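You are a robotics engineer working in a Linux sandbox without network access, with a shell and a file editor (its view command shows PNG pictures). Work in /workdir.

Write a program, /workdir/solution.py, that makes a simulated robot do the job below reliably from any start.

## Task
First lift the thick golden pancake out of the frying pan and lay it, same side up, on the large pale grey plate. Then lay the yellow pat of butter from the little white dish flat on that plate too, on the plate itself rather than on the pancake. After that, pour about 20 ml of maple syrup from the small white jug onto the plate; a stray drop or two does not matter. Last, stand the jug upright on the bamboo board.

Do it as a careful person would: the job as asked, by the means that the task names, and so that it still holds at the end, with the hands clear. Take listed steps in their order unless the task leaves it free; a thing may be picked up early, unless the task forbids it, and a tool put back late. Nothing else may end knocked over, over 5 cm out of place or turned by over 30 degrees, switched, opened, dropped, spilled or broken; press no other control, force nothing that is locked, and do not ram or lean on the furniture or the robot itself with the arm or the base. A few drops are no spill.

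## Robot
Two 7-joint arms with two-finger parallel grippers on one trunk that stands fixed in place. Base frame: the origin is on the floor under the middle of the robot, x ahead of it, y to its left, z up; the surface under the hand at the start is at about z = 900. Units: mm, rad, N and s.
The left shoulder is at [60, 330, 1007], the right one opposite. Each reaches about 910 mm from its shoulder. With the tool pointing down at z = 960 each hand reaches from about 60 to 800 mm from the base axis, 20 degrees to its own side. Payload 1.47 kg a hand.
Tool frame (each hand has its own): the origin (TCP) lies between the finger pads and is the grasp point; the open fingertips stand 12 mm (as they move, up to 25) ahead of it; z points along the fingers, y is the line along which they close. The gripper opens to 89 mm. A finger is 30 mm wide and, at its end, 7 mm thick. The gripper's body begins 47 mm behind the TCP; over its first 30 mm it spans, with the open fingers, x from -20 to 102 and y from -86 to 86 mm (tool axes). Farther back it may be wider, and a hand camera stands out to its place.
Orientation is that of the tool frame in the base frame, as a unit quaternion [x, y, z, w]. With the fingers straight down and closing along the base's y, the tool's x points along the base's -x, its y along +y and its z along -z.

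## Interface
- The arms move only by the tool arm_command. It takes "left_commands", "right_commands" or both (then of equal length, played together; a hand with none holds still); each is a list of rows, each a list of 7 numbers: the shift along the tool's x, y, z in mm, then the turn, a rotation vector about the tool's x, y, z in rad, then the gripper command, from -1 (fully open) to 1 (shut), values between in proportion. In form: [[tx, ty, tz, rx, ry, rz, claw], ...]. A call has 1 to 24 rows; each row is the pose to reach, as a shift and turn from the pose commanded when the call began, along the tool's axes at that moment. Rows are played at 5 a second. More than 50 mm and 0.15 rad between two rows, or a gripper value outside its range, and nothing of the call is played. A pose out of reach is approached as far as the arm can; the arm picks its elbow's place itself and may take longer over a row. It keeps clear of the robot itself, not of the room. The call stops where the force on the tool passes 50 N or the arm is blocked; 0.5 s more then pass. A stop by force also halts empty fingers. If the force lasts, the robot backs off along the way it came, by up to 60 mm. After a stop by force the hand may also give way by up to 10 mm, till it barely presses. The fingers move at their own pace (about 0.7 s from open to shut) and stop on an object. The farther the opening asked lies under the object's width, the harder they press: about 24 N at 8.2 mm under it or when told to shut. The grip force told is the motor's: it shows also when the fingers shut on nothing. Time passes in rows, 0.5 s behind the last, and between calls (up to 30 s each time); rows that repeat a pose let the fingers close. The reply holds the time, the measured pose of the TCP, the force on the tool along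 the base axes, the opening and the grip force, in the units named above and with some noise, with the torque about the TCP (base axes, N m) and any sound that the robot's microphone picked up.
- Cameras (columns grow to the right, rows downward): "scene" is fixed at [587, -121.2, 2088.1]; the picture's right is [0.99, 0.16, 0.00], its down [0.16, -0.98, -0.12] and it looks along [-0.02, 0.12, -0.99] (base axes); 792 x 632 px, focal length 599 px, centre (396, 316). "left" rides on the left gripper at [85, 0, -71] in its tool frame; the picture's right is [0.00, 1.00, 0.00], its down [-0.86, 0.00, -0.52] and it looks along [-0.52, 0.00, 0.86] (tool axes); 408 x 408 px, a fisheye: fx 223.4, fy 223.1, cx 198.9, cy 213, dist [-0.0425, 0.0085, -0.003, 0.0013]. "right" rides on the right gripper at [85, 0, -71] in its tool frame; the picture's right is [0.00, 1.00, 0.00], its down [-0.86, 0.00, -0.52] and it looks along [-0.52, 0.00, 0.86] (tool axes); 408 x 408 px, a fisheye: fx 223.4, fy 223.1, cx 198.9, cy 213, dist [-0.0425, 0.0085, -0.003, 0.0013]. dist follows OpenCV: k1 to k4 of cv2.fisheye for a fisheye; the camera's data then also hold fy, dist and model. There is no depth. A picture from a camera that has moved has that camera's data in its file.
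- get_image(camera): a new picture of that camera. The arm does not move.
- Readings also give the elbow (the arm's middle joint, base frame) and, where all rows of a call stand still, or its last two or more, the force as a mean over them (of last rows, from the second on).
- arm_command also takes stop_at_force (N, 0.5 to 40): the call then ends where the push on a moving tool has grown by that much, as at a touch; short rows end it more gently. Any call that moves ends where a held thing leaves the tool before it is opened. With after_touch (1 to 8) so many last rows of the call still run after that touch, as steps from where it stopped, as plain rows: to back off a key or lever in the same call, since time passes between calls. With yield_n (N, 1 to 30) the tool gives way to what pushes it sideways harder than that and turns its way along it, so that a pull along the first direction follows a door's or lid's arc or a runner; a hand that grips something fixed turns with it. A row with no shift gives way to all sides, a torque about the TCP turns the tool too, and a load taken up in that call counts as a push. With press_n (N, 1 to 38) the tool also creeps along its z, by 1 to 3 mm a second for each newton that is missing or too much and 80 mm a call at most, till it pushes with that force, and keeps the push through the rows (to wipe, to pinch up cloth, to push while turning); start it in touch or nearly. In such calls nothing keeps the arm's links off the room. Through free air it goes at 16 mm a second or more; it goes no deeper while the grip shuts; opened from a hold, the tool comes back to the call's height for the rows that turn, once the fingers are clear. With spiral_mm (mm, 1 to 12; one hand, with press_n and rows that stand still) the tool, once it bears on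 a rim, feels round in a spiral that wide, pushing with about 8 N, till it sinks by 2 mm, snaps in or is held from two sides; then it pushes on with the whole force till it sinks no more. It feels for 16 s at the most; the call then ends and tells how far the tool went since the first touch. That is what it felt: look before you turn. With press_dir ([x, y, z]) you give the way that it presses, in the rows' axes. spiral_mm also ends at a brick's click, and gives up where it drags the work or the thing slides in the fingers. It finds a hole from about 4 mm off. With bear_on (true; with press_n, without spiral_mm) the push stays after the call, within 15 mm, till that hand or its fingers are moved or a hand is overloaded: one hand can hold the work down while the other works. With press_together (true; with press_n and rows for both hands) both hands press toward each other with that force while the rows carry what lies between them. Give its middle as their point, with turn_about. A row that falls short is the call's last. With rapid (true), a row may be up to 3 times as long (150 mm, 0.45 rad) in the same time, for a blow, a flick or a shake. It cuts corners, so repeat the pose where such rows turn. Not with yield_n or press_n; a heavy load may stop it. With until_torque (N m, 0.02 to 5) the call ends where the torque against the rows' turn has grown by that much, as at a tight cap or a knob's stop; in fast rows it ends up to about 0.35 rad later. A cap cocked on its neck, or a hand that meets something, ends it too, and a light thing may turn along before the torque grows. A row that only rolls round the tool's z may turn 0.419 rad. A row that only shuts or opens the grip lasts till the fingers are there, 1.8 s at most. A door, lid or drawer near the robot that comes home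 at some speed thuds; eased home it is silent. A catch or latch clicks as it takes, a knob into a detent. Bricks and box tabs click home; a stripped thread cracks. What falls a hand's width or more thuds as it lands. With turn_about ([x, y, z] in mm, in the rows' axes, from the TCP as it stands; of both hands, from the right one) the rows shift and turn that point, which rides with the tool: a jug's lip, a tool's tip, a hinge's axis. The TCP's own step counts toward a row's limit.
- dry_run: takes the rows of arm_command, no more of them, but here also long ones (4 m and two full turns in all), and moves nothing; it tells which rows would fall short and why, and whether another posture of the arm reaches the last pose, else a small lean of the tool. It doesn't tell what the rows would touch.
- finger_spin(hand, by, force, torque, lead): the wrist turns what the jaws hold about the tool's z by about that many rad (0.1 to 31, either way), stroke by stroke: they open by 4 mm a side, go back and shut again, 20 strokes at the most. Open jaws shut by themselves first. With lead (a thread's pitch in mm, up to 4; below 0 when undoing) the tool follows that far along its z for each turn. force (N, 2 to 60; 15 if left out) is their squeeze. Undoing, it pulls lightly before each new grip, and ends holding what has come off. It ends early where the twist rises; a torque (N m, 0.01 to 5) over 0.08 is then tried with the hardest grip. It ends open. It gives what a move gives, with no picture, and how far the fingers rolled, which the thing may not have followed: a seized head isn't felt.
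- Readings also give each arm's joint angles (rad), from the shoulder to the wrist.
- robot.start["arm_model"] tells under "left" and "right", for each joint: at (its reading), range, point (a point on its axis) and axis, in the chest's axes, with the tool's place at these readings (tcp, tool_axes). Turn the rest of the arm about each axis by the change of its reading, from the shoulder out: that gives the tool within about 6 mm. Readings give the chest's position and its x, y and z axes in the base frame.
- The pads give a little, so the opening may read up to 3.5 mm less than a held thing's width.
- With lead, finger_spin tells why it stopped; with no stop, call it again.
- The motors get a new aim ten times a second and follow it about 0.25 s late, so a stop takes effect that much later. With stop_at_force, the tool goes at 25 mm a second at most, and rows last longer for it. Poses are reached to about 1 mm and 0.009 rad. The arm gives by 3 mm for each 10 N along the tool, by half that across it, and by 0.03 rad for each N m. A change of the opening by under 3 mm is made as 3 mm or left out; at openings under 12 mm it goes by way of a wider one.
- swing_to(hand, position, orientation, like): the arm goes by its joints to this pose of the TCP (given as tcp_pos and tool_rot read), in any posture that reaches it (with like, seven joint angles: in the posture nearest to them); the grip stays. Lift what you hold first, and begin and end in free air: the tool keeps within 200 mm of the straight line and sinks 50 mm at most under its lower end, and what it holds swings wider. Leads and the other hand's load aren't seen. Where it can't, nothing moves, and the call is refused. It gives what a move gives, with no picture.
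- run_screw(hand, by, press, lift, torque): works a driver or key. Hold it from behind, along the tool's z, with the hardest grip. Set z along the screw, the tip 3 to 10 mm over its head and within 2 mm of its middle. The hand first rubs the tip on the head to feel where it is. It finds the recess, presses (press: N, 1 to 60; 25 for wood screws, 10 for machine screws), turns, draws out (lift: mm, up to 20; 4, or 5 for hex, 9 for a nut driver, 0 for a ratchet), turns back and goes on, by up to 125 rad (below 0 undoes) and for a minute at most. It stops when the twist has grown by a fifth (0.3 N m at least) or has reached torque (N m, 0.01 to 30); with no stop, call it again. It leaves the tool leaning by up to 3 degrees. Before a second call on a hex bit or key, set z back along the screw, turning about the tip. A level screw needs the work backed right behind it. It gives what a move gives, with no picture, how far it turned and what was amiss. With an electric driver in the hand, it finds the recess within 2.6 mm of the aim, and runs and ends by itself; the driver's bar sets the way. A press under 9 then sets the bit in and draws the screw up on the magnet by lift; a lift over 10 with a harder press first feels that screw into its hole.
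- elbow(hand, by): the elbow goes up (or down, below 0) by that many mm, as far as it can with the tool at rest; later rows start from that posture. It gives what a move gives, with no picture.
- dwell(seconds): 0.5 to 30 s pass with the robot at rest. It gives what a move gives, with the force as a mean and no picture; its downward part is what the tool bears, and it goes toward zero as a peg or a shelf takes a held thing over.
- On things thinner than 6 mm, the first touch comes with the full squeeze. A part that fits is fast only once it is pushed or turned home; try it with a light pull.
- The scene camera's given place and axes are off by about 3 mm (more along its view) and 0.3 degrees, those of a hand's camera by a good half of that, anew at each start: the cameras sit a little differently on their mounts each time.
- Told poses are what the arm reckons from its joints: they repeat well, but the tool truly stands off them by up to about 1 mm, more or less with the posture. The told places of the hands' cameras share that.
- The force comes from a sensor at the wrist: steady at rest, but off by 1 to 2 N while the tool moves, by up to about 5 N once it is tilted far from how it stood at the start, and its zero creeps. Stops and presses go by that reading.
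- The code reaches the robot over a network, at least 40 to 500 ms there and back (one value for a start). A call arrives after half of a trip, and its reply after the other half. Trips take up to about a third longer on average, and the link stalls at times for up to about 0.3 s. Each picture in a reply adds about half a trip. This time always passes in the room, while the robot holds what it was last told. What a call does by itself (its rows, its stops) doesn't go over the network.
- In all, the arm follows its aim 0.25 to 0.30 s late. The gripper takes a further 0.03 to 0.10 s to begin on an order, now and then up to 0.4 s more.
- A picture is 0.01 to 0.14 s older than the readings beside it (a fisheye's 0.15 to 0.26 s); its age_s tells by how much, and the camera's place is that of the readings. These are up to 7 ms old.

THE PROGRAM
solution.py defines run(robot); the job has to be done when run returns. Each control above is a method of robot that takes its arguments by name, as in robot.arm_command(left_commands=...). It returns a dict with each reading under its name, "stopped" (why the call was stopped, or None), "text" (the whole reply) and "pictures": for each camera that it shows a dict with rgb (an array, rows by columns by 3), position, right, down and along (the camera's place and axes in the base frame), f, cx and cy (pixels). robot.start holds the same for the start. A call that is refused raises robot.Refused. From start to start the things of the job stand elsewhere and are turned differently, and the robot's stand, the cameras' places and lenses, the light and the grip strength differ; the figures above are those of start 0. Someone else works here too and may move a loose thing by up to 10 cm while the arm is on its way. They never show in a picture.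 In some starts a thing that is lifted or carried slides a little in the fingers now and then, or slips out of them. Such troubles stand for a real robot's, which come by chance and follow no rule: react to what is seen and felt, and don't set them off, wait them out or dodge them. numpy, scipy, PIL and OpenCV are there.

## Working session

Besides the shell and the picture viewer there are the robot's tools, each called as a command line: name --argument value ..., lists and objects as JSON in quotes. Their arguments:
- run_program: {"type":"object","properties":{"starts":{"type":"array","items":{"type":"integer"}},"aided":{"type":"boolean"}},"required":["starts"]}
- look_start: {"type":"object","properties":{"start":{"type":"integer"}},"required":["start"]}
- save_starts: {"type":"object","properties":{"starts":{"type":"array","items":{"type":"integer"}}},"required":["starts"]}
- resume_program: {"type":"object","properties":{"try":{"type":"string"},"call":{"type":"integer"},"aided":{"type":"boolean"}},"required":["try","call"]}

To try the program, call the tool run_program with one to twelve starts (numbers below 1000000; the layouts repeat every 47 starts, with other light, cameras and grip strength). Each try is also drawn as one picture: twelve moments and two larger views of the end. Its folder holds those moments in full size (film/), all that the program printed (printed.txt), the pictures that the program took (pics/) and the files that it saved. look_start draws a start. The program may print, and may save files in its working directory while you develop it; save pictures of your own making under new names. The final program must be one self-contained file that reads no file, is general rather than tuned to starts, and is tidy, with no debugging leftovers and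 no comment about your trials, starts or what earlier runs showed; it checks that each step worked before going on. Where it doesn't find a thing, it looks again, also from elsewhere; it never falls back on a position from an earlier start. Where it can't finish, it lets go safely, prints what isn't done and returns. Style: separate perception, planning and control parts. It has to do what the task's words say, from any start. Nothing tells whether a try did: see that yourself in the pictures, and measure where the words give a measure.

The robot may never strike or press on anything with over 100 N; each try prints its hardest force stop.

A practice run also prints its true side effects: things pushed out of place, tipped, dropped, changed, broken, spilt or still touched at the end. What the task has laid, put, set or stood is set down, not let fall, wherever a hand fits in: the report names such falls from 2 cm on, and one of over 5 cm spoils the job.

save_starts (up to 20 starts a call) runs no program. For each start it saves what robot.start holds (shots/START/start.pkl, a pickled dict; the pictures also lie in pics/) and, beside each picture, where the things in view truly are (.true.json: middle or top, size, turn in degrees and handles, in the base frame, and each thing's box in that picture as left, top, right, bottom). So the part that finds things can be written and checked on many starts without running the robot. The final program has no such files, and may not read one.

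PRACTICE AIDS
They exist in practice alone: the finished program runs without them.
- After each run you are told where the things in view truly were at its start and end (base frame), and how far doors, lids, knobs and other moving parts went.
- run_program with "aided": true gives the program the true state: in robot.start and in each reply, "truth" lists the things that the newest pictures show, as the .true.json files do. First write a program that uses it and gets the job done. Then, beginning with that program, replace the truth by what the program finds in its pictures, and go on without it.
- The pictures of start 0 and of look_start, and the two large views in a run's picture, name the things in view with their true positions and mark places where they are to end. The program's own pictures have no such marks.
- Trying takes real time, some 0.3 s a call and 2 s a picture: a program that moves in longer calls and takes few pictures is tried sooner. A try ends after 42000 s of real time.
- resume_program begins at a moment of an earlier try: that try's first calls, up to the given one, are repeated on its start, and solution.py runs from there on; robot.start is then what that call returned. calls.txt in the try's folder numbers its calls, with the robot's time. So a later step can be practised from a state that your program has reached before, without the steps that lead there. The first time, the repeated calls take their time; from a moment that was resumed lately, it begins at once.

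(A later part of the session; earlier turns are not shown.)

View /tmp/m.png

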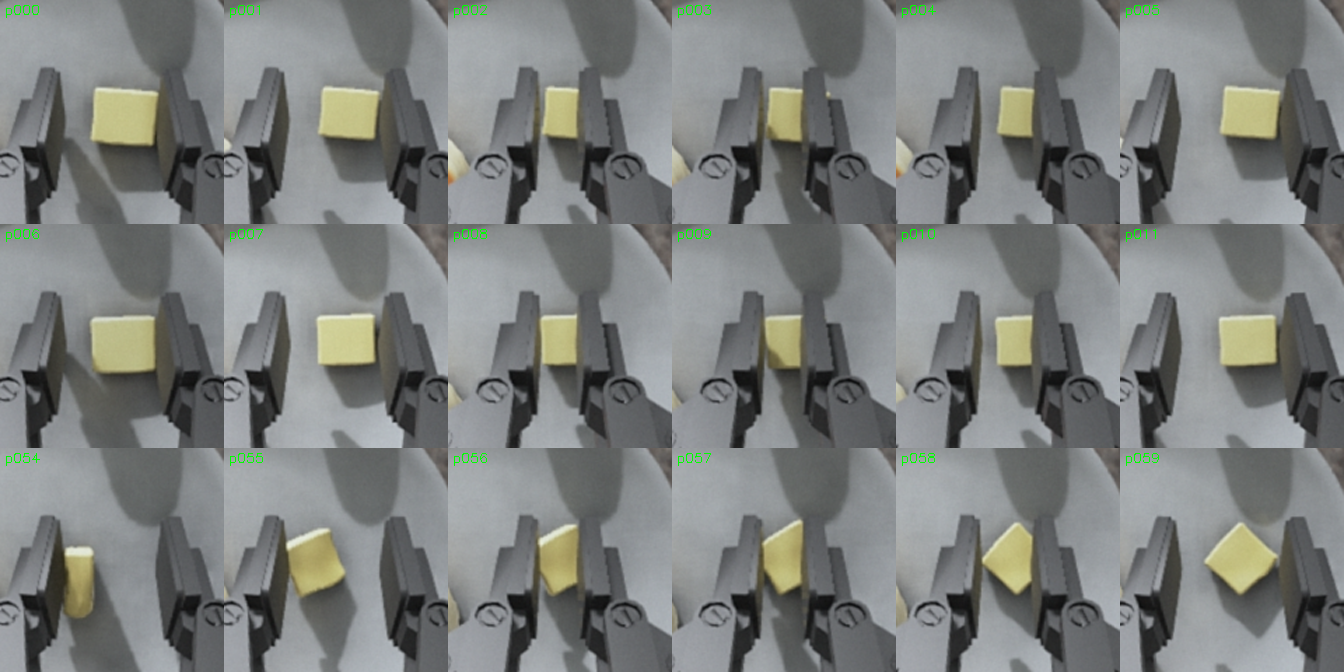

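```bash
cd /workdir; wc -l src/*; cat build.sh; cat src/a_head.py src/c_planning.py
```

```text
   87 src/a_head.py
  339 src/b_perception.py
  257 src/c_planning.py
  152 src/d_control.py
  356 src/e_job.py
   19 src/x_base.py
   15 src/x_dump.py
   25 src/x_rel.py
    8 src/x_rel0.txt
   24 src/x_weigh.py
   47 src/z_debug.py
 1329 total
cd /workdir/src; cat a_head.py b_perception.py c_planning.py d_control.py e_job.py > ../solution.py
[ "$1" = final ] || cat z_debug.py $1 >> ../solution.py
cd ..; python -c "import solution"
"""Lay a pancake and a pat of butter on the plate, pour 20 ml of syrup beside them and
stand the jug on the board.

The parts, in order: what the things are like, perception (pictures to places), planning
(places to tool poses), control (tool poses to robot calls) and the job itself.
Lengths are in mm, angles in rad, forces in N, all in the base frame.
"""
from contextlib import suppress
from dataclasses import dataclass, replace
from itertools import product

import cv2
import numpy as np
from scipy import ndimage
from scipy.spatial.transform import Rotation

# ======================================================================================
# The things and the robot
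# ======================================================================================

COUNTER_Z = 900.0
BOARD_Z = COUNTER_Z + 18
PAN_FLOOR_Z = COUNTER_Z + 44
PAN_RIM_Z = COUNTER_Z + 86


@dataclass(frozen=True)
class Crockery:
    radius: float
    rim_z: float
    floor_z: float


PLATE = Crockery(117.0, COUNTER_Z + 24, COUNTER_Z + 6)
DISH = Crockery(49.5, COUNTER_Z + 19, COUNTER_Z + 8)
PLATE_FLOOR_RADIUS = 78.0

PANCAKE_RADIUS, PANCAKE_HEIGHT = 43.0, 33.0
PANCAKE_CRUST_RADIUS = 37.5                  # of its browned top
BUTTER_SIZE = (26.0, 22.0, 11.0)
JUG_BELLY, JUG_RIM, JUG_NECK = 30.0, 25.0, 20.0   # radii; the neck's is the inner one
JUG_HEIGHT = 77.0
JUG_LIP = (32.5, 80.0)                       # from the jug's axis, and over its foot
SYRUP_DEPTH_PER_REDNESS = 7.9                # syrup this deep passes e times more red than green

OPEN_GAP = 89.0
FINGER_HALF_WIDTH = 15.0
CAMERA_IN_TOOL = np.array([85.0, 0.0, -71.0])
CAMERA_HOUSING_IN_TOOL = np.array([102.0, 0.0, -47.0])
WRIST_BEHIND_TCP, WRIST_OFFSET, ARM_LENGTH = 247.0, 76.0, 649.0
UP = np.array([0.0, 0.0, 1.0])


def tips_ahead(gap):
    """How far the fingertips stand ahead of the TCP: they swing on 55 mm links."""
    return np.sqrt(55.0 ** 2 - (gap / 2 - 8.9) ** 2) - 30.0


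def heading(angle):
    """Level unit vector(s), as x and y."""
    return np.stack([np.cos(angle), np.sin(angle)], axis=-1)


def bearing(vector):
    return float(np.arctan2(vector[1], vector[0]))


def wrap(angle, period=2 * np.pi):
    return (angle + period / 2) % period - period / 2


def at_height(xy, z):
    xy = np.asarray(xy, float)[..., :2]
    return np.concatenate([xy, np.broadcast_to(z, xy.shape[:-1])[..., None]], axis=-1)


def distance(a, b):
    """Level distance between places."""
    return np.linalg.norm(np.asarray(a)[..., :2] - np.asarray(b)[..., :2], axis=-1)


def cylinder(foot, radius, height):
    """Points round the top and the bottom of an upright cylinder."""
    ring = foot[:2] + radius * heading(np.linspace(0, 2 * np.pi, 24, endpoint=False))
    return np.concatenate([at_height(ring, foot[2]), at_height(ring, foot[2] + height)])


# ======================================================================================
# Planning
# ======================================================================================

WRIST_RANGE = 2.95
LOOK_DOWN_LEAN = 0.5       # the hand camera then looks straight down
BUTTER_LEAN = 0.7          # only the pads' corners touch the sticky butter
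JUG_LEAN = np.radians(20)  # the palm clears the jug, and the camera stays high as it pours
JUG_CARRY_Z = COUNTER_Z + 85   # of its foot: over everything, even if it slides down to its neck
HOVER = 42.0               # how high a load waits over its place
BUTTER_OPEN_GAP = 42.0
BUTTER_PINCH = 3.1         # about 2 N; a pat that is barely touched clings to a pad
PANCAKE_GRIP_GAPS = (61.0, 55.0)
PANCAKE_GRIP_FORCE = 3.0   # enough to carry it, well short of a dent

SYRUP_ML = 20.0
SYRUP_ML_PER_RAD = 130.0   # what a jug of this shape gives as it tips past its first drop
AFTERFLOW_ML = 2.4         # still on its way when the puddle is looked at
SAFE_TILT, FIRST_TILT, LAST_TILT = np.radians([28.0, 43.0, 88.0])
TILT_STEPS = np.radians([0.8, 3.0])   # the least and the most between two looks


@dataclass(frozen=True)
class Pose:
    """A tool pose with the fingers closing along a level line.

    The camera's side faces the yaw, and the fingers lean that way from straight down.
    The yaw is not wrapped: it also tells which way round the wrist has turned.
    """
    position: np.ndarray
    yaw: float
    lean: float

    @classmethod
    def bringing(cls, tool_point, place, yaw, lean):
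        """The pose that brings a point of the tool to a place."""
        return cls(place - cls(place, yaw, lean).axes @ tool_point, yaw, lean)

    @property
    def axes(self):
        ahead = at_height(heading(self.yaw), 0.0)
        x = ahead * np.cos(self.lean) + UP * np.sin(self.lean)
        z = ahead * np.sin(self.lean) - UP * np.cos(self.lean)
        return np.column_stack([x, np.cross(z, x), z])

    def to_room(self, tool_points):
        return self.position + tool_points @ self.axes.T

    def to_tool(self, points):
        return (points - self.position) @ self.axes

    def raised(self, by):
        return replace(self, position=self.position + UP * by)

    def backed(self, by):
        return replace(self, position=self.position - self.axes[:, 2] * by)

    def no_lower_than(self, z):
        return self.raised(max(0.0, z - self.position[2]))

    def steps_to(self, goal, shift, turn):
        """Even steps to another pose, none longer than the given shift and turn."""
        travel, yaw, lean = goal.position - self.position, goal.yaw - self.yaw, goal.lean - self.lean
        count = int(np.ceil(max(np.linalg.norm(travel) / shift, np.hypot(yaw, lean) / turn, 1)))
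        return [Pose(self.position + share * travel, self.yaw + share * yaw, self.lean + share * lean)
                for share in np.arange(1, count + 1) / count]


@dataclass(frozen=True)
class Load:
    """A held thing: how it stood and was gripped, and the cylinder that it fits in."""
    thing: Sighting
    grip: Pose
    gap: float
    radius: float
    height: float

    @property
    def hull(self):
        return self.grip.to_tool(cylinder(self.thing.foot, self.radius, self.height))

    def standing_at(self, xy, z, yaw):
        """The tool pose at which the thing stands, as upright as it was, at a place."""
        return Pose.bringing(self.grip.to_tool(self.thing.foot), at_height(xy, z), yaw, self.grip.lean)


def finger_hulls(gap):
    """The corners of each finger with its links, in the tool frame."""
    tip = tips_ahead(gap) + 1
    section = [(-1, tip), (10, tip), (-1, -45), (45, -45)]
    return [np.array([(x, side * (gap / 2 + y), z) for x in (-17, 17) for y, z in section])
            for side in (-1, 1)]


def low_corner(gap):
    """The lowest point of the leaning fingers, midway between them, in the tool frame."""
    return np.array([-FINGER_HALF_WIDTH, 0.0, tips_ahead(gap)])


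def view_from_above(xy, z, yaw, lean=LOOK_DOWN_LEAN):
    """The tool pose that puts the hand camera at a place."""
    return Pose.bringing(CAMERA_IN_TOOL, at_height(xy, z), yaw, lean)


def outward(xy, shoulder):
    """The yaw at which the wrist is in the middle of its range."""
    return bearing(xy - shoulder[:2])


def in_reach(pose, shoulder):
    """Whether the wrist is within an arm's length of the shoulder, with a little to spare."""
    x, y, z = pose.to_tool(shoulder)
    return np.hypot(np.hypot(x, y) - WRIST_OFFSET, z + WRIST_BEHIND_TCP) < ARM_LENGTH - 5


def rest_pose(shoulder):
    """High up and out to the arm's own side: clear of the work and of the scene camera's view."""
    return Pose(shoulder + [240, 170 * np.sign(shoulder[1]), 190], 0.0, 0.0)


def search_poses(shoulder):
    """High views that together cover what an arm can reach."""
    views = [(380, 0.0), (680, 0.0), (680, 0.5), (450, 0.8)]
    inward = -np.sign(shoulder[1])
    return [view_from_above(shoulder[:2] + reach * heading(inward * turn), COUNTER_Z + 370, inward * turn)
            for reach, turn in views]


def plate_view(plate, shoulder):
    return view_from_above(plate.xy, plate.z + 240, outward(plate.xy, shoulder))


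def pancake_view(pancake, shoulder):
    yaw = outward(pancake.xy, shoulder)
    reach = min(distance(pancake.xy, shoulder), 820)
    return view_from_above(shoulder[:2] + reach * heading(yaw), pancake.z + 195, yaw)


def pancake_grip(pancake, shoulder):
    """The most upright pose in reach with the open fingertips on the floor beside the pancake."""
    yaw = outward(pancake.xy, shoulder) - 0.15
    for lean in np.arange(0.1, 0.75, 0.02):
        grip = Pose.bringing(UP * (tips_ahead(OPEN_GAP) - 10), pancake.foot, yaw, lean)
        grip = grip.raised(pancake.z - grip.to_room(low_corner(OPEN_GAP))[2])
        if in_reach(grip.backed(-5), shoulder) and in_reach(grip.backed(70), shoulder):
            return grip
    return None


def butter_grip(butter, shoulder):
    """A pose with the pads' corners at the pat's middle and just off the floor, and the opening.

    The hand leans in from the side, which keeps the wrist away from the shoulder.
    """
    sideways = outward(butter.xy, shoulder) - np.pi / 2
    quarter_turns = round((sideways - butter.yaw) / (np.pi / 2))
    gap = BUTTER_SIZE[1 - quarter_turns % 2] - 1
    yaw = butter.yaw + quarter_turns * np.pi / 2
    return Pose.bringing(low_corner(gap), butter.foot + 2.5 * UP, yaw, BUTTER_LEAN), gap


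def butter_view(butter, shoulder):
    return butter_grip(butter, shoulder)[0].raised(55)


def jug_view(jug, shoulder):
    """Over the jug, already turned along its spout and leaning as far as the arm's reach allows."""
    middle = outward(jug.xy, shoulder)
    yaw = middle + np.clip(wrap(jug.yaw - middle), -WRIST_RANGE, WRIST_RANGE)
    views = [view_from_above(jug.xy, jug.z + 230, yaw, lean) for lean in np.linspace(JUG_LEAN, 0, 6)]
    return next((view for view in views if in_reach(view.raised(15), shoulder)), views[-1])


def jug_grip(jug, view):
    """By the belly, from the handle's side."""
    return Pose.bringing(UP * tips_ahead(2 * JUG_BELLY), jug.foot + 22.5 * UP, view.yaw, view.lean)


def jug_facing(load, xy, shoulder):
    """The carried jug held short of a place, so that the camera sees that place past it."""
    yaw = outward(xy, shoulder)
    return load.standing_at(xy - 135 * heading(yaw), JUG_CARRY_Z, yaw)


def pancake_laid(load, plate):
    """Off the plate's middle, away from both arms, to leave room for butter and syrup."""
    return load.standing_at(plate.xy + 42 * heading(0.4), plate.z, 0.2)


def pancake_route(load, goal):
    """Up gently, level until clear of the pan if it lay in that, then down to the goal."""
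    lift = PAN_RIM_Z + 20 - load.thing.z if load.thing.z > PLATE.rim_z else HOVER + 10
    lifted = load.grip.backed(lift / np.cos(load.grip.lean))
    way = at_height(goal.position - lifted.position, 0.0)
    way *= min(1.0, 200 / np.linalg.norm(way))
    return [load.grip.backed(5), load.grip.backed(15), load.grip.backed(35), lifted,
            replace(lifted, position=lifted.position + way), goal]


def butter_laid(load, plate, pancake, shoulder):
    """On the plate's flat floor, far enough round from the pancake for the fingers to fit."""
    spots = plate.xy + 57 * heading(bearing(pancake.xy - plate.xy) + np.radians([110, 125, 150, 180]))
    xy = spots[np.argmax(np.minimum(distance(spots, pancake.xy), 82))]
    return load.standing_at(xy, plate.z + 0.5, outward(xy, shoulder) - 1.3)


def syrup_spot(plate, pancake, butter):
    """The place on the plate's flat floor with the most room for a puddle."""
    xy = plate.xy + 42 * heading(np.linspace(0, 2 * np.pi, 72))
    room = np.minimum(distance(xy, pancake.xy) - PANCAKE_RADIUS, distance(xy, butter.xy) - 35)
    return xy[np.argmax(room)]


def jug_spot(places, room, chosen):
    """A roomy place on the board, close to the one chosen before or else to the board's middle."""
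    near = chosen.xy if chosen else places.mean(axis=0)
    best = np.argmax(5 * np.minimum(room, 75) - distance(places, near))
    return Sighting(places[best], BOARD_Z) if room[best] > JUG_BELLY + 20 else None


def pour_pose(load, spot, shoulder, tilt):
    """The jug tilted with its lip over a spot, as low as jug and hand stay over the pancake.

    The spout points back across the arm, so that the wrist comes nearer as the jug tips.
    """
    jug = load.thing
    lip = load.grip.to_tool(jug.foot + at_height(heading(jug.yaw) * JUG_LIP[0], JUG_LIP[1]))
    yaw = outward(spot, shoulder) - np.radians(115)
    pose = Pose.bringing(lip, at_height(spot, 0.0), yaw, load.grip.lean - tilt)
    lowest = pose.to_room(np.vstack([load.hull, CAMERA_HOUSING_IN_TOOL]))[:, 2].min()
    return pose.raised(PLATE.floor_z + PANCAKE_HEIGHT + 6 - lowest)


class SyrupMeter:
    """Reckons what has been poured, and how much farther to tilt.

    It blends two measures: the puddle, and the tilt since the first drop fell. Tilt counts
    only as far as the puddle grows with it, since the jug may turn back in the fingers.
    """

    def __init__(self):
        self.poured = self.puddle = 0.0

    @property
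    def enough(self):
        return self.poured > SYRUP_ML - 1.2

    @property
    def next_step(self):
        return np.clip((SYRUP_ML - self.poured) / SYRUP_ML_PER_RAD, *TILT_STEPS)

    def update(self, step, puddle):
        by_puddle = puddle + AFTERFLOW_ML if puddle else 0.0
        by_tilt = self.poured + np.clip(1.8 * (puddle - self.puddle), 0, step * SYRUP_ML_PER_RAD)
        self.poured = 0.6 * by_tilt + 0.4 * by_puddle if self.poured else by_puddle
        self.puddle = puddle
```

```bash
cd /workdir; cat src/d_control.py
```

```text
# ======================================================================================
# Control
# ======================================================================================

# The longest shift and turn of one row.
BRISK, STEADY, GENTLE, CREEP = (42.0, 0.13), (22.0, 0.08), (10.0, 0.06), (3.0, 0.03)
MAX_ROWS = 24
ELBOW_UP = [0, 0, 0, 1.4, 0, 1.4, 0]
TRAVEL_Z = COUNTER_Z + 130   # an empty hand's TCP passes over everything at this height


class Setback(Exception):
    """A step did not go as planned; it may be tried again."""


class DeadEnd(Setback):
    """A setback that trying again would not mend."""


class Arm:
    """One arm with its gripper and camera."""

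    def __init__(self, robot, side):
        self.robot, self.side = robot, side
        self.reply = robot.start
        self.shoulder = np.add(robot.start["chest position"], robot.start["arm_model"][side]["point"][0])
        self.gap = OPEN_GAP
        self.yaw = 0.0
        self.load = None

    def reading(self, name):
        return np.array(self.reply[f"{self.side}_{name}"])

    @property
    def axes(self):
        return Rotation.from_quat(self.reading("tool_rot")).as_matrix()

    @property
    def pose(self):
        axes = self.axes
        yaw = self.yaw + wrap(np.arctan2(axes[0, 1], -axes[1, 1]) - self.yaw)
        return Pose(self.reading("tcp_pos"), yaw, np.arctan2(axes[2, 0], -axes[2, 2]))

    @property
    def load_has_slid(self):
        """Whether the fingers have closed in on a narrower part of the load."""
        return self.reading("finger_gap") < self.load.gap - 2.0

    def wait(self, seconds):
        self.reply = self.robot.dwell(seconds=seconds)

    def feels_something(self):
        """Whether the fingers press on anything; the force is noisy, so it is read thrice."""
        forces = []
        for _ in range(3):
            self.wait(0.5)
            forces.append(self.reading("grasp_force"))
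        return np.mean(forces) > 0.45 and self.reading("finger_gap") > 4

    def take_up(self, thing, radius, height):
        self.load = Load(thing, self.pose, float(self.reading("finger_gap")), radius, height)

    def let_go(self, gap):
        self.load = None
        self.set_gap(gap)

    def picture(self):
        """A new picture from the hand camera, without the fingers and what they hold."""
        picture = Picture(self.robot.get_image(camera=self.side)["pictures"][self.side])
        for hull in finger_hulls(self.reading("finger_gap")) + ([self.load.hull] if self.load else []):
            picture.hide(self.pose.to_room(hull))
        return picture

    def rows(self, poses):
        position, axes = self.reading("tcp_pos"), self.axes
        return [[*(pose.position - position) @ axes,
                 *Rotation.from_matrix(axes.T @ pose.axes).as_rotvec(), self.claw(self.gap)]
                for pose in poses]

    @staticmethod
    def claw(gap):
        return 1 - 2 * gap / OPEN_GAP

    def is_at(self, pose):
        miss = self.rows([pose])[0]
        return np.linalg.norm(miss[:3]) < 10 and np.linalg.norm(miss[3:6]) < 0.05

    def play(self, rows, touch=None):
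        """Play rows; tells whether they ended at a touch."""
        arguments = {f"{self.side}_commands": np.array(rows, float).tolist()}
        if touch:
            arguments["stop_at_force"] = touch
        self.reply = self.robot.arm_command(**arguments)
        stopped = self.reply["stopped"]
        if stopped and "left the tool" in stopped:
            raise Setback("the load slipped")
        if stopped and not (touch and "as much as was asked" in stopped):
            raise Setback(stopped)
        return bool(stopped)

    def move(self, *waypoints, pace=BRISK, touch=None):
        """Go through waypoints; with touch (N), stop at that force and tell whether it came."""
        path = [self.pose]
        for waypoint in waypoints:
            path += path[-1].steps_to(waypoint, *pace)
        for first in range(1, len(path), MAX_ROWS):
            poses = path[first:first + MAX_ROWS]
            self.yaw = poses[len(poses) // 2].yaw
            if self.play(self.rows(poses), touch):
                return True
            if not self.is_at(poses[-1]):
                raise Setback(f"the {self.side} arm fell short of its pose")
        return False

    def travel(self, goal):
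        """Take the empty hand to a pose, over the top of everything unless it is close by."""
        here = self.pose
        if distance(here.position, goal.position) < 40 and abs(here.yaw - goal.yaw) < 0.5:
            self.move(goal, pace=STEADY)
        else:
            self.move(here.no_lower_than(TRAVEL_Z), goal.no_lower_than(TRAVEL_Z), goal)

    def set_gap(self, gap):
        self.gap = gap
        self.play([[0, 0, 0, 0, 0, 0, self.claw(gap)]])

    def sweep_gap(self, gap):
        """Change the opening while the hand makes up for the fingertips' swing."""
        gaps = np.linspace(self.gap, gap, 1 + max(1, int(abs(gap - self.gap) / 5)))[1:]
        rows = [[0, 0, tips_ahead(self.gap) - tips_ahead(step), 0, 0, 0, self.claw(step)]
                for step in gaps]
        self.gap = gap
        self.play(rows + rows[-1:])

    def rise(self, z):
        """Go straight up to a height, or as far as the arm can."""
        if self.pose.position[2] < z - 5:
            with suppress(Setback):
                self.move(self.pose.no_lower_than(z), pace=STEADY)

    def rest(self):
        """Swing to the rest pose, with the elbow up."""
        goal = rest_pose(self.shoulder)
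        if self.is_at(goal):
            return
        self.rise(TRAVEL_Z + 70)
        self.reply = self.robot.swing_to(
            hand=self.side, position=goal.position.tolist(),
            orientation=Rotation.from_matrix(goal.axes).as_quat().tolist(), like=ELBOW_UP)
        self.yaw = goal.yaw
```

```bash
cd /workdir; cat src/e_job.py
```

```text
# ======================================================================================
# The job
# ======================================================================================

ATTEMPTS = 5
NEARBY = 130.0   # how far from its last known place a thing is looked for
FLOW_SECONDS = 3.0


class Job:
    """The left hand serves the pancake and the butter, the right hand works the jug."""

    def __init__(self, robot):
        self.robot = robot
        self.left, self.right = Arm(robot, "left"), Arm(robot, "right")
        self.plate = self.pancake = self.butter = self.jug = self.board_spot = None
        self.overview = None
        self.meter = SyrupMeter()

    # ---- looking ---------------------------------------------------------------------

    def scene_picture(self):
        return Picture(self.robot.get_image(camera="scene")["pictures"]["scene"])

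    def rough_places(self, arm, find, last=None):
        """Where a thing may be: where it was, then by the scene camera, then by the hand's."""
        workplace = arm.shoulder[:2] * [1, 0.6] + [400, 0], 520
        if last:
            yield last
        if self.overview and (thing := find(self.overview, *workplace)):
            yield thing
        self.left.rest()
        self.right.rest()
        self.overview = self.scene_picture()
        if thing := find(self.overview, *workplace):
            yield thing
        for pose in search_poses(arm.shoulder):
            arm.travel(pose)
            picture = arm.picture()
            if thing := find(picture, picture.position[:2], 250):
                yield thing

    def watch(self, arm, find, thing, approach):
        """Follow a thing with the hand camera until two looks running agree on its place."""
        for look in range(8):
            approach(thing)
            seen = find(arm.picture(), thing.xy, NEARBY)
            if seen is None or (look and distance(seen.xy, thing.xy) < 3):
                return seen
            thing = seen
        return None

    def locate(self, name, arm, find, view_of, last):
        """Find a thing with an empty hand, which ends up over it."""
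        for rough in self.rough_places(arm, find, last):
            thing = self.watch(arm, find, rough, lambda seen: arm.travel(view_of(seen, arm.shoulder)))
            if thing:
                return thing
        raise Setback(f"the {name} is not to be seen")

    def bring(self, name, arm, find, place, approach):
        """Take a load up to a place, wherever that is by now, and give the place."""
        seen = self.watch(arm, find, place, approach)
        if seen is None and (seen := find(self.scene_picture(), place.xy, 2 * NEARBY)):
            approach(seen)
        if seen is None:
            raise Setback(f"the {name} is not to be seen")
        return seen

    def on_plate(self, thing):
        return thing is not None and distance(thing.xy, self.plate.xy) < PLATE_FLOOR_RADIUS

    def note_plate(self, plate):
        """Take the plate's new place; what lies on it has gone along."""
        self.pancake, self.butter = (
            replace(thing, xy=thing.xy + plate.xy - self.plate.xy) if self.on_plate(thing) else thing
            for thing in (self.pancake, self.butter))
        self.plate = plate

    def inspect_plate(self):
        """Look at the plate from above with the empty left hand."""
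        self.note_plate(self.locate("plate", self.left, find_plate, plate_view, self.plate))

    def bring_to_plate(self, arm, hover):
        """Take a load to the pose that hover() gives, wherever the plate is by now."""
        def approach(plate):
            self.note_plate(plate)
            arm.move(hover(), pace=STEADY)

        self.note_plate(self.bring("plate", arm, find_plate, self.plate, approach))

    # ---- the pancake -----------------------------------------------------------------

    def serve_pancake(self):
        arm = self.left
        if not arm.load:
            self.inspect_plate()
            self.pancake = self.locate("pancake", arm, find_pancake, pancake_view, self.pancake)
            if self.on_plate(self.pancake):
                return
            self.pick_pancake()
        self.lay_pancake()
        self.inspect_plate()
        self.pancake = find_pancake(arm.picture(), self.plate.xy, NEARBY)
        if not self.on_plate(self.pancake):
            raise Setback("the pancake does not lie on the plate")

    def pick_pancake(self):
        arm, pancake = self.left, self.pancake
        grip = pancake_grip(pancake, arm.shoulder)
        if grip is None:
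            raise Setback("the pancake is out of reach")
        arm.move(grip.backed(50), pace=STEADY)
        touched = arm.move(grip.backed(6), grip.raised(-12), pace=CREEP, touch=3.0)
        higher = arm.pose.position[2] - grip.position[2]
        if not touched or higher > 25:
            raise Setback("the fingers did not find the floor beside the pancake")
        arm.move(grip.raised(higher + 1.5))
        for gap in PANCAKE_GRIP_GAPS:
            if arm.reading("grasp_force") < PANCAKE_GRIP_FORCE:
                arm.sweep_gap(gap)
        if arm.reading("grasp_force") < 1.0:
            raise Setback("the fingers missed the pancake")
        arm.take_up(replace(pancake, z=pancake.z + higher), PANCAKE_RADIUS, PANCAKE_HEIGHT)
        arm.move(*pancake_route(arm.load, pancake_laid(arm.load, self.plate).raised(HOVER)))

    def lay_pancake(self):
        arm = self.left
        self.bring_to_plate(arm, lambda: pancake_laid(arm.load, self.plate).raised(HOVER))
        self.set_down(arm, pancake_laid(arm.load, self.plate))

    # ---- the butter ------------------------------------------------------------------

    def serve_butter(self):
        arm = self.left
        if not arm.load:
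            self.butter = self.locate("butter", arm, self.find_butter_or_dish, butter_view, self.butter)
            if self.on_plate(self.butter):
                return
            self.pick_butter()
        self.lay_butter()
        self.inspect_plate()
        picture = arm.picture()
        self.butter = find_butter(picture, self.plate.xy, PLATE.radius, self.plate.z)
        self.pancake = find_pancake(picture, self.plate.xy, PLATE.radius) or self.pancake
        if not self.on_plate(self.butter):
            raise Setback("the butter does not lie on the plate")

    def find_butter_or_dish(self, picture, near, within):
        """The butter in its dish, on the plate or on the counter; from afar, the dish will do."""
        dish = find_dish(picture, near, within)
        if dish and within > NEARBY:
            return dish
        for ground, ware in ((dish, DISH), (self.plate, PLATE)):
            if ground and (butter := find_butter(picture, ground.xy, ware.radius, ground.z)):
                return butter
        return find_butter(picture, near, within, COUNTER_Z)

    def pick_butter(self):
        arm = self.left
        grip, gap = butter_grip(self.butter, arm.shoulder)
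        arm.set_gap(BUTTER_OPEN_GAP)
        arm.move(grip.raised(20), pace=GENTLE)
        if arm.move(grip, pace=CREEP, touch=3.0):
            higher = arm.pose.position[2] - grip.position[2]
            if higher > 7:
                raise Setback("the fingers met something on their way to the butter")
            grip = grip.raised(higher + 2.5)
            self.butter = replace(self.butter, z=self.butter.z + higher + 2.5)
            arm.move(grip)
        arm.set_gap(gap)
        arm.set_gap(gap - BUTTER_PINCH)
        if not arm.feels_something():
            raise Setback("the fingers missed the butter")
        arm.take_up(self.butter, BUTTER_SIZE[0] * 0.7, BUTTER_SIZE[2])
        arm.move(grip.raised(HOVER), pace=GENTLE)

    def lay_butter(self):
        arm = self.left

        def laid():
            return butter_laid(arm.load, self.plate, self.pancake, arm.shoulder)

        self.bring_to_plate(arm, lambda: laid().raised(HOVER))
        self.lower(arm, laid())
        self.release_butter()

    def release_butter(self):
        """Let go; a pat that clings to a finger would be tipped up, so it is pinched again."""
        arm, pinch = self.left, self.left.gap
        arm.let_go(BUTTER_OPEN_GAP)
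        for deeper in range(3):
            butter = find_butter(arm.picture(), arm.pose.position, 25, self.plate.z)
            if butter is None or abs(arm.pose.to_tool(butter.foot)[1]) < 4:
                break
            arm.set_gap(pinch - deeper)
            arm.set_gap(BUTTER_OPEN_GAP)
        arm.move(arm.pose.raised(HOVER), pace=GENTLE)
        arm.set_gap(OPEN_GAP)

    # ---- the jug ---------------------------------------------------------------------

    def find_board_spot(self, picture, near, within):
        board = find_room_on_board(picture, near, within)
        return board and jug_spot(*board, self.board_spot)

    def pick_jug(self):
        arm = self.right
        self.left.rest()
        self.board_spot = next(self.rough_places(arm, self.find_board_spot), None)
        if self.board_spot is None:
            raise Setback("no room for the jug is to be seen on the board")
        self.jug = self.locate("jug", arm, find_jug, jug_view, self.jug)
        grip = jug_grip(self.jug, arm.pose)
        arm.set_gap(2 * JUG_BELLY + 16)
        arm.move(grip.raised(75), pace=STEADY)
        if arm.move(grip, pace=GENTLE, touch=3.0) and arm.pose.position[2] > grip.position[2] + 3:
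            raise Setback("the hand met something on its way down to the jug")
        arm.set_gap(0.0)
        if abs(arm.reading("finger_gap") - 2 * JUG_BELLY) > 4:
            raise Setback("the fingers missed the jug's belly")
        pose = arm.pose
        centred = pose.to_room(pose.to_tool(self.jug.foot) * [1, 0, 1])
        arm.take_up(replace(self.jug, xy=centred[:2]), JUG_BELLY, JUG_LIP[1])
        arm.move(pose.raised(JUG_CARRY_Z - self.jug.z), pace=GENTLE)

    def pour_syrup(self):
        arm, meter = self.right, self.meter
        if not arm.load:
            self.pick_jug()
        self.bring_to_plate(arm, lambda: jug_facing(arm.load, self.plate.xy, arm.shoulder))
        spot = syrup_spot(self.plate, self.pancake, self.butter)

        def tilted(tilt):
            return pour_pose(arm.load, spot, arm.shoulder, tilt)

        arm.move(tilted(SAFE_TILT).raised(30), tilted(SAFE_TILT), pace=STEADY)
        tilt, step = SAFE_TILT, FIRST_TILT - SAFE_TILT
        try:
            while not meter.enough:
                if arm.load_has_slid:
                    raise Setback("the jug has slid in the fingers")
                if tilt + step > LAST_TILT:
                    raise DeadEnd("no more syrup comes")
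                tilt += step
                arm.move(tilted(tilt), pace=CREEP)
                arm.wait(FLOW_SECONDS)
                meter.update(step, self.measure_puddle(spot))
                step = meter.next_step
        finally:
            arm.move(*map(tilted, np.linspace(tilt, SAFE_TILT, 12)[1:]), pace=STEADY)
            arm.wait(FLOW_SECONDS)   # the last drop falls on the plate
            arm.move(tilted(SAFE_TILT).raised(30), pace=STEADY)
        print(f"Poured about {meter.poured:.0f} ml of syrup.")

    def measure_puddle(self, spot):
        picture = self.right.picture()
        plate = find_plate(picture, self.plate.xy, NEARBY)
        if plate and distance(plate.xy, self.plate.xy) > 20:
            raise Setback("the plate has moved under the jug")
        picture.hide(cylinder(self.pancake.foot, PANCAKE_RADIUS + 7, PANCAKE_HEIGHT + 3))
        picture.hide(cylinder(self.butter.foot, BUTTER_SIZE[0], BUTTER_SIZE[2] + 3))
        puddle = puddle_volume(picture, spot)
        if puddle is None:
            raise Setback("the place of the puddle is not in view")
        return puddle

    def stand_jug(self):
        arm = self.right
        if self.jug.z < BOARD_Z:
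            if not arm.load:
                self.pick_jug()
            self.set_jug_on_board()
        arm.travel(jug_view(self.jug, arm.shoulder))
        jug = find_jug(arm.picture(), self.jug.xy, 30, BOARD_Z)
        if jug is None:
            arm.rest()
            jug = find_jug(self.scene_picture(), self.jug.xy, 30, BOARD_Z)
        if jug is None:
            raise DeadEnd("the jug is not to be seen standing on the board")

    def set_jug_on_board(self):
        arm = self.right

        def approach(spot):
            self.board_spot = spot
            arm.move(jug_facing(arm.load, spot.xy, arm.shoulder), pace=STEADY)

        spot = self.bring("board", arm, self.find_board_spot, self.board_spot, approach)
        standing = arm.load.standing_at(spot.xy, spot.z, outward(spot.xy, arm.shoulder))
        arm.move(standing.raised(JUG_CARRY_Z - spot.z), pace=STEADY)
        self.set_down(arm, standing.raised(-6), slack=np.inf if arm.load_has_slid else 25.0)
        self.jug = replace(spot, yaw=standing.yaw)

    # ---- letting go, and trying again ------------------------------------------------

    def lower(self, arm, pose, slack=20.0):
        """Lower the load until it rests, which may be higher than planned by the slack."""
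        if arm.move(pose, pace=GENTLE, touch=4.0) and arm.pose.position[2] > pose.position[2] + slack:
            raise Setback("something is in the way of setting the load down")

    def set_down(self, arm, pose, slack=20.0):
        """Lower the load, let go of it and lift the fingers clear."""
        height = arm.load.height
        self.lower(arm, pose, slack)
        arm.let_go(OPEN_GAP)
        arm.move(arm.pose.raised(height + 20), pace=GENTLE)

    def put_back(self, arm):
        """Set what the hand holds down where it was taken from."""
        grip = arm.load.grip
        if distance(arm.pose.position, grip.position) > 10:
            arm.move(arm.pose.no_lower_than(grip.position[2] + 85), grip.backed(85), pace=STEADY)
        self.set_down(arm, grip, slack=np.inf)

    def recover(self, arm):
        """Keep a load that is well held; otherwise empty the hand and lift it clear."""
        if arm.load and not arm.feels_something():
            arm.load = None
        if arm.load and arm.load_has_slid:
            self.put_back(arm)
        if not arm.load:
            arm.set_gap(min(arm.reading("finger_gap") + 20, OPEN_GAP))
            arm.rise(TRAVEL_Z)
            arm.set_gap(OPEN_GAP)

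    def attempt(self, name, step, arm):
        for _ in range(ATTEMPTS):
            try:
                step()
                return True
            except (Setback, self.robot.Refused) as setback:
                print(f"Could not {name} at this attempt: {setback}")
                with suppress(Setback, self.robot.Refused):
                    self.recover(arm)
                if isinstance(setback, DeadEnd):
                    break
        return False

    def run(self):
        steps = [("lay the pancake on the plate", self.serve_pancake, self.left),
                 ("lay the butter on the plate", self.serve_butter, self.left),
                 ("pour the syrup", self.pour_syrup, self.right),
                 ("stand the jug on the board", self.stand_jug, self.right)]
        while steps and self.attempt(*steps[0]):
            steps.pop(0)
        for arm in (self.left, self.right):
            with suppress(Setback, self.robot.Refused):
                if arm.load:
                    self.put_back(arm)
                arm.rest()
        print("Not done: " + "; ".join(step[0] for step in steps) if steps else "All done.")


def run(robot):
    Job(robot).run()
```

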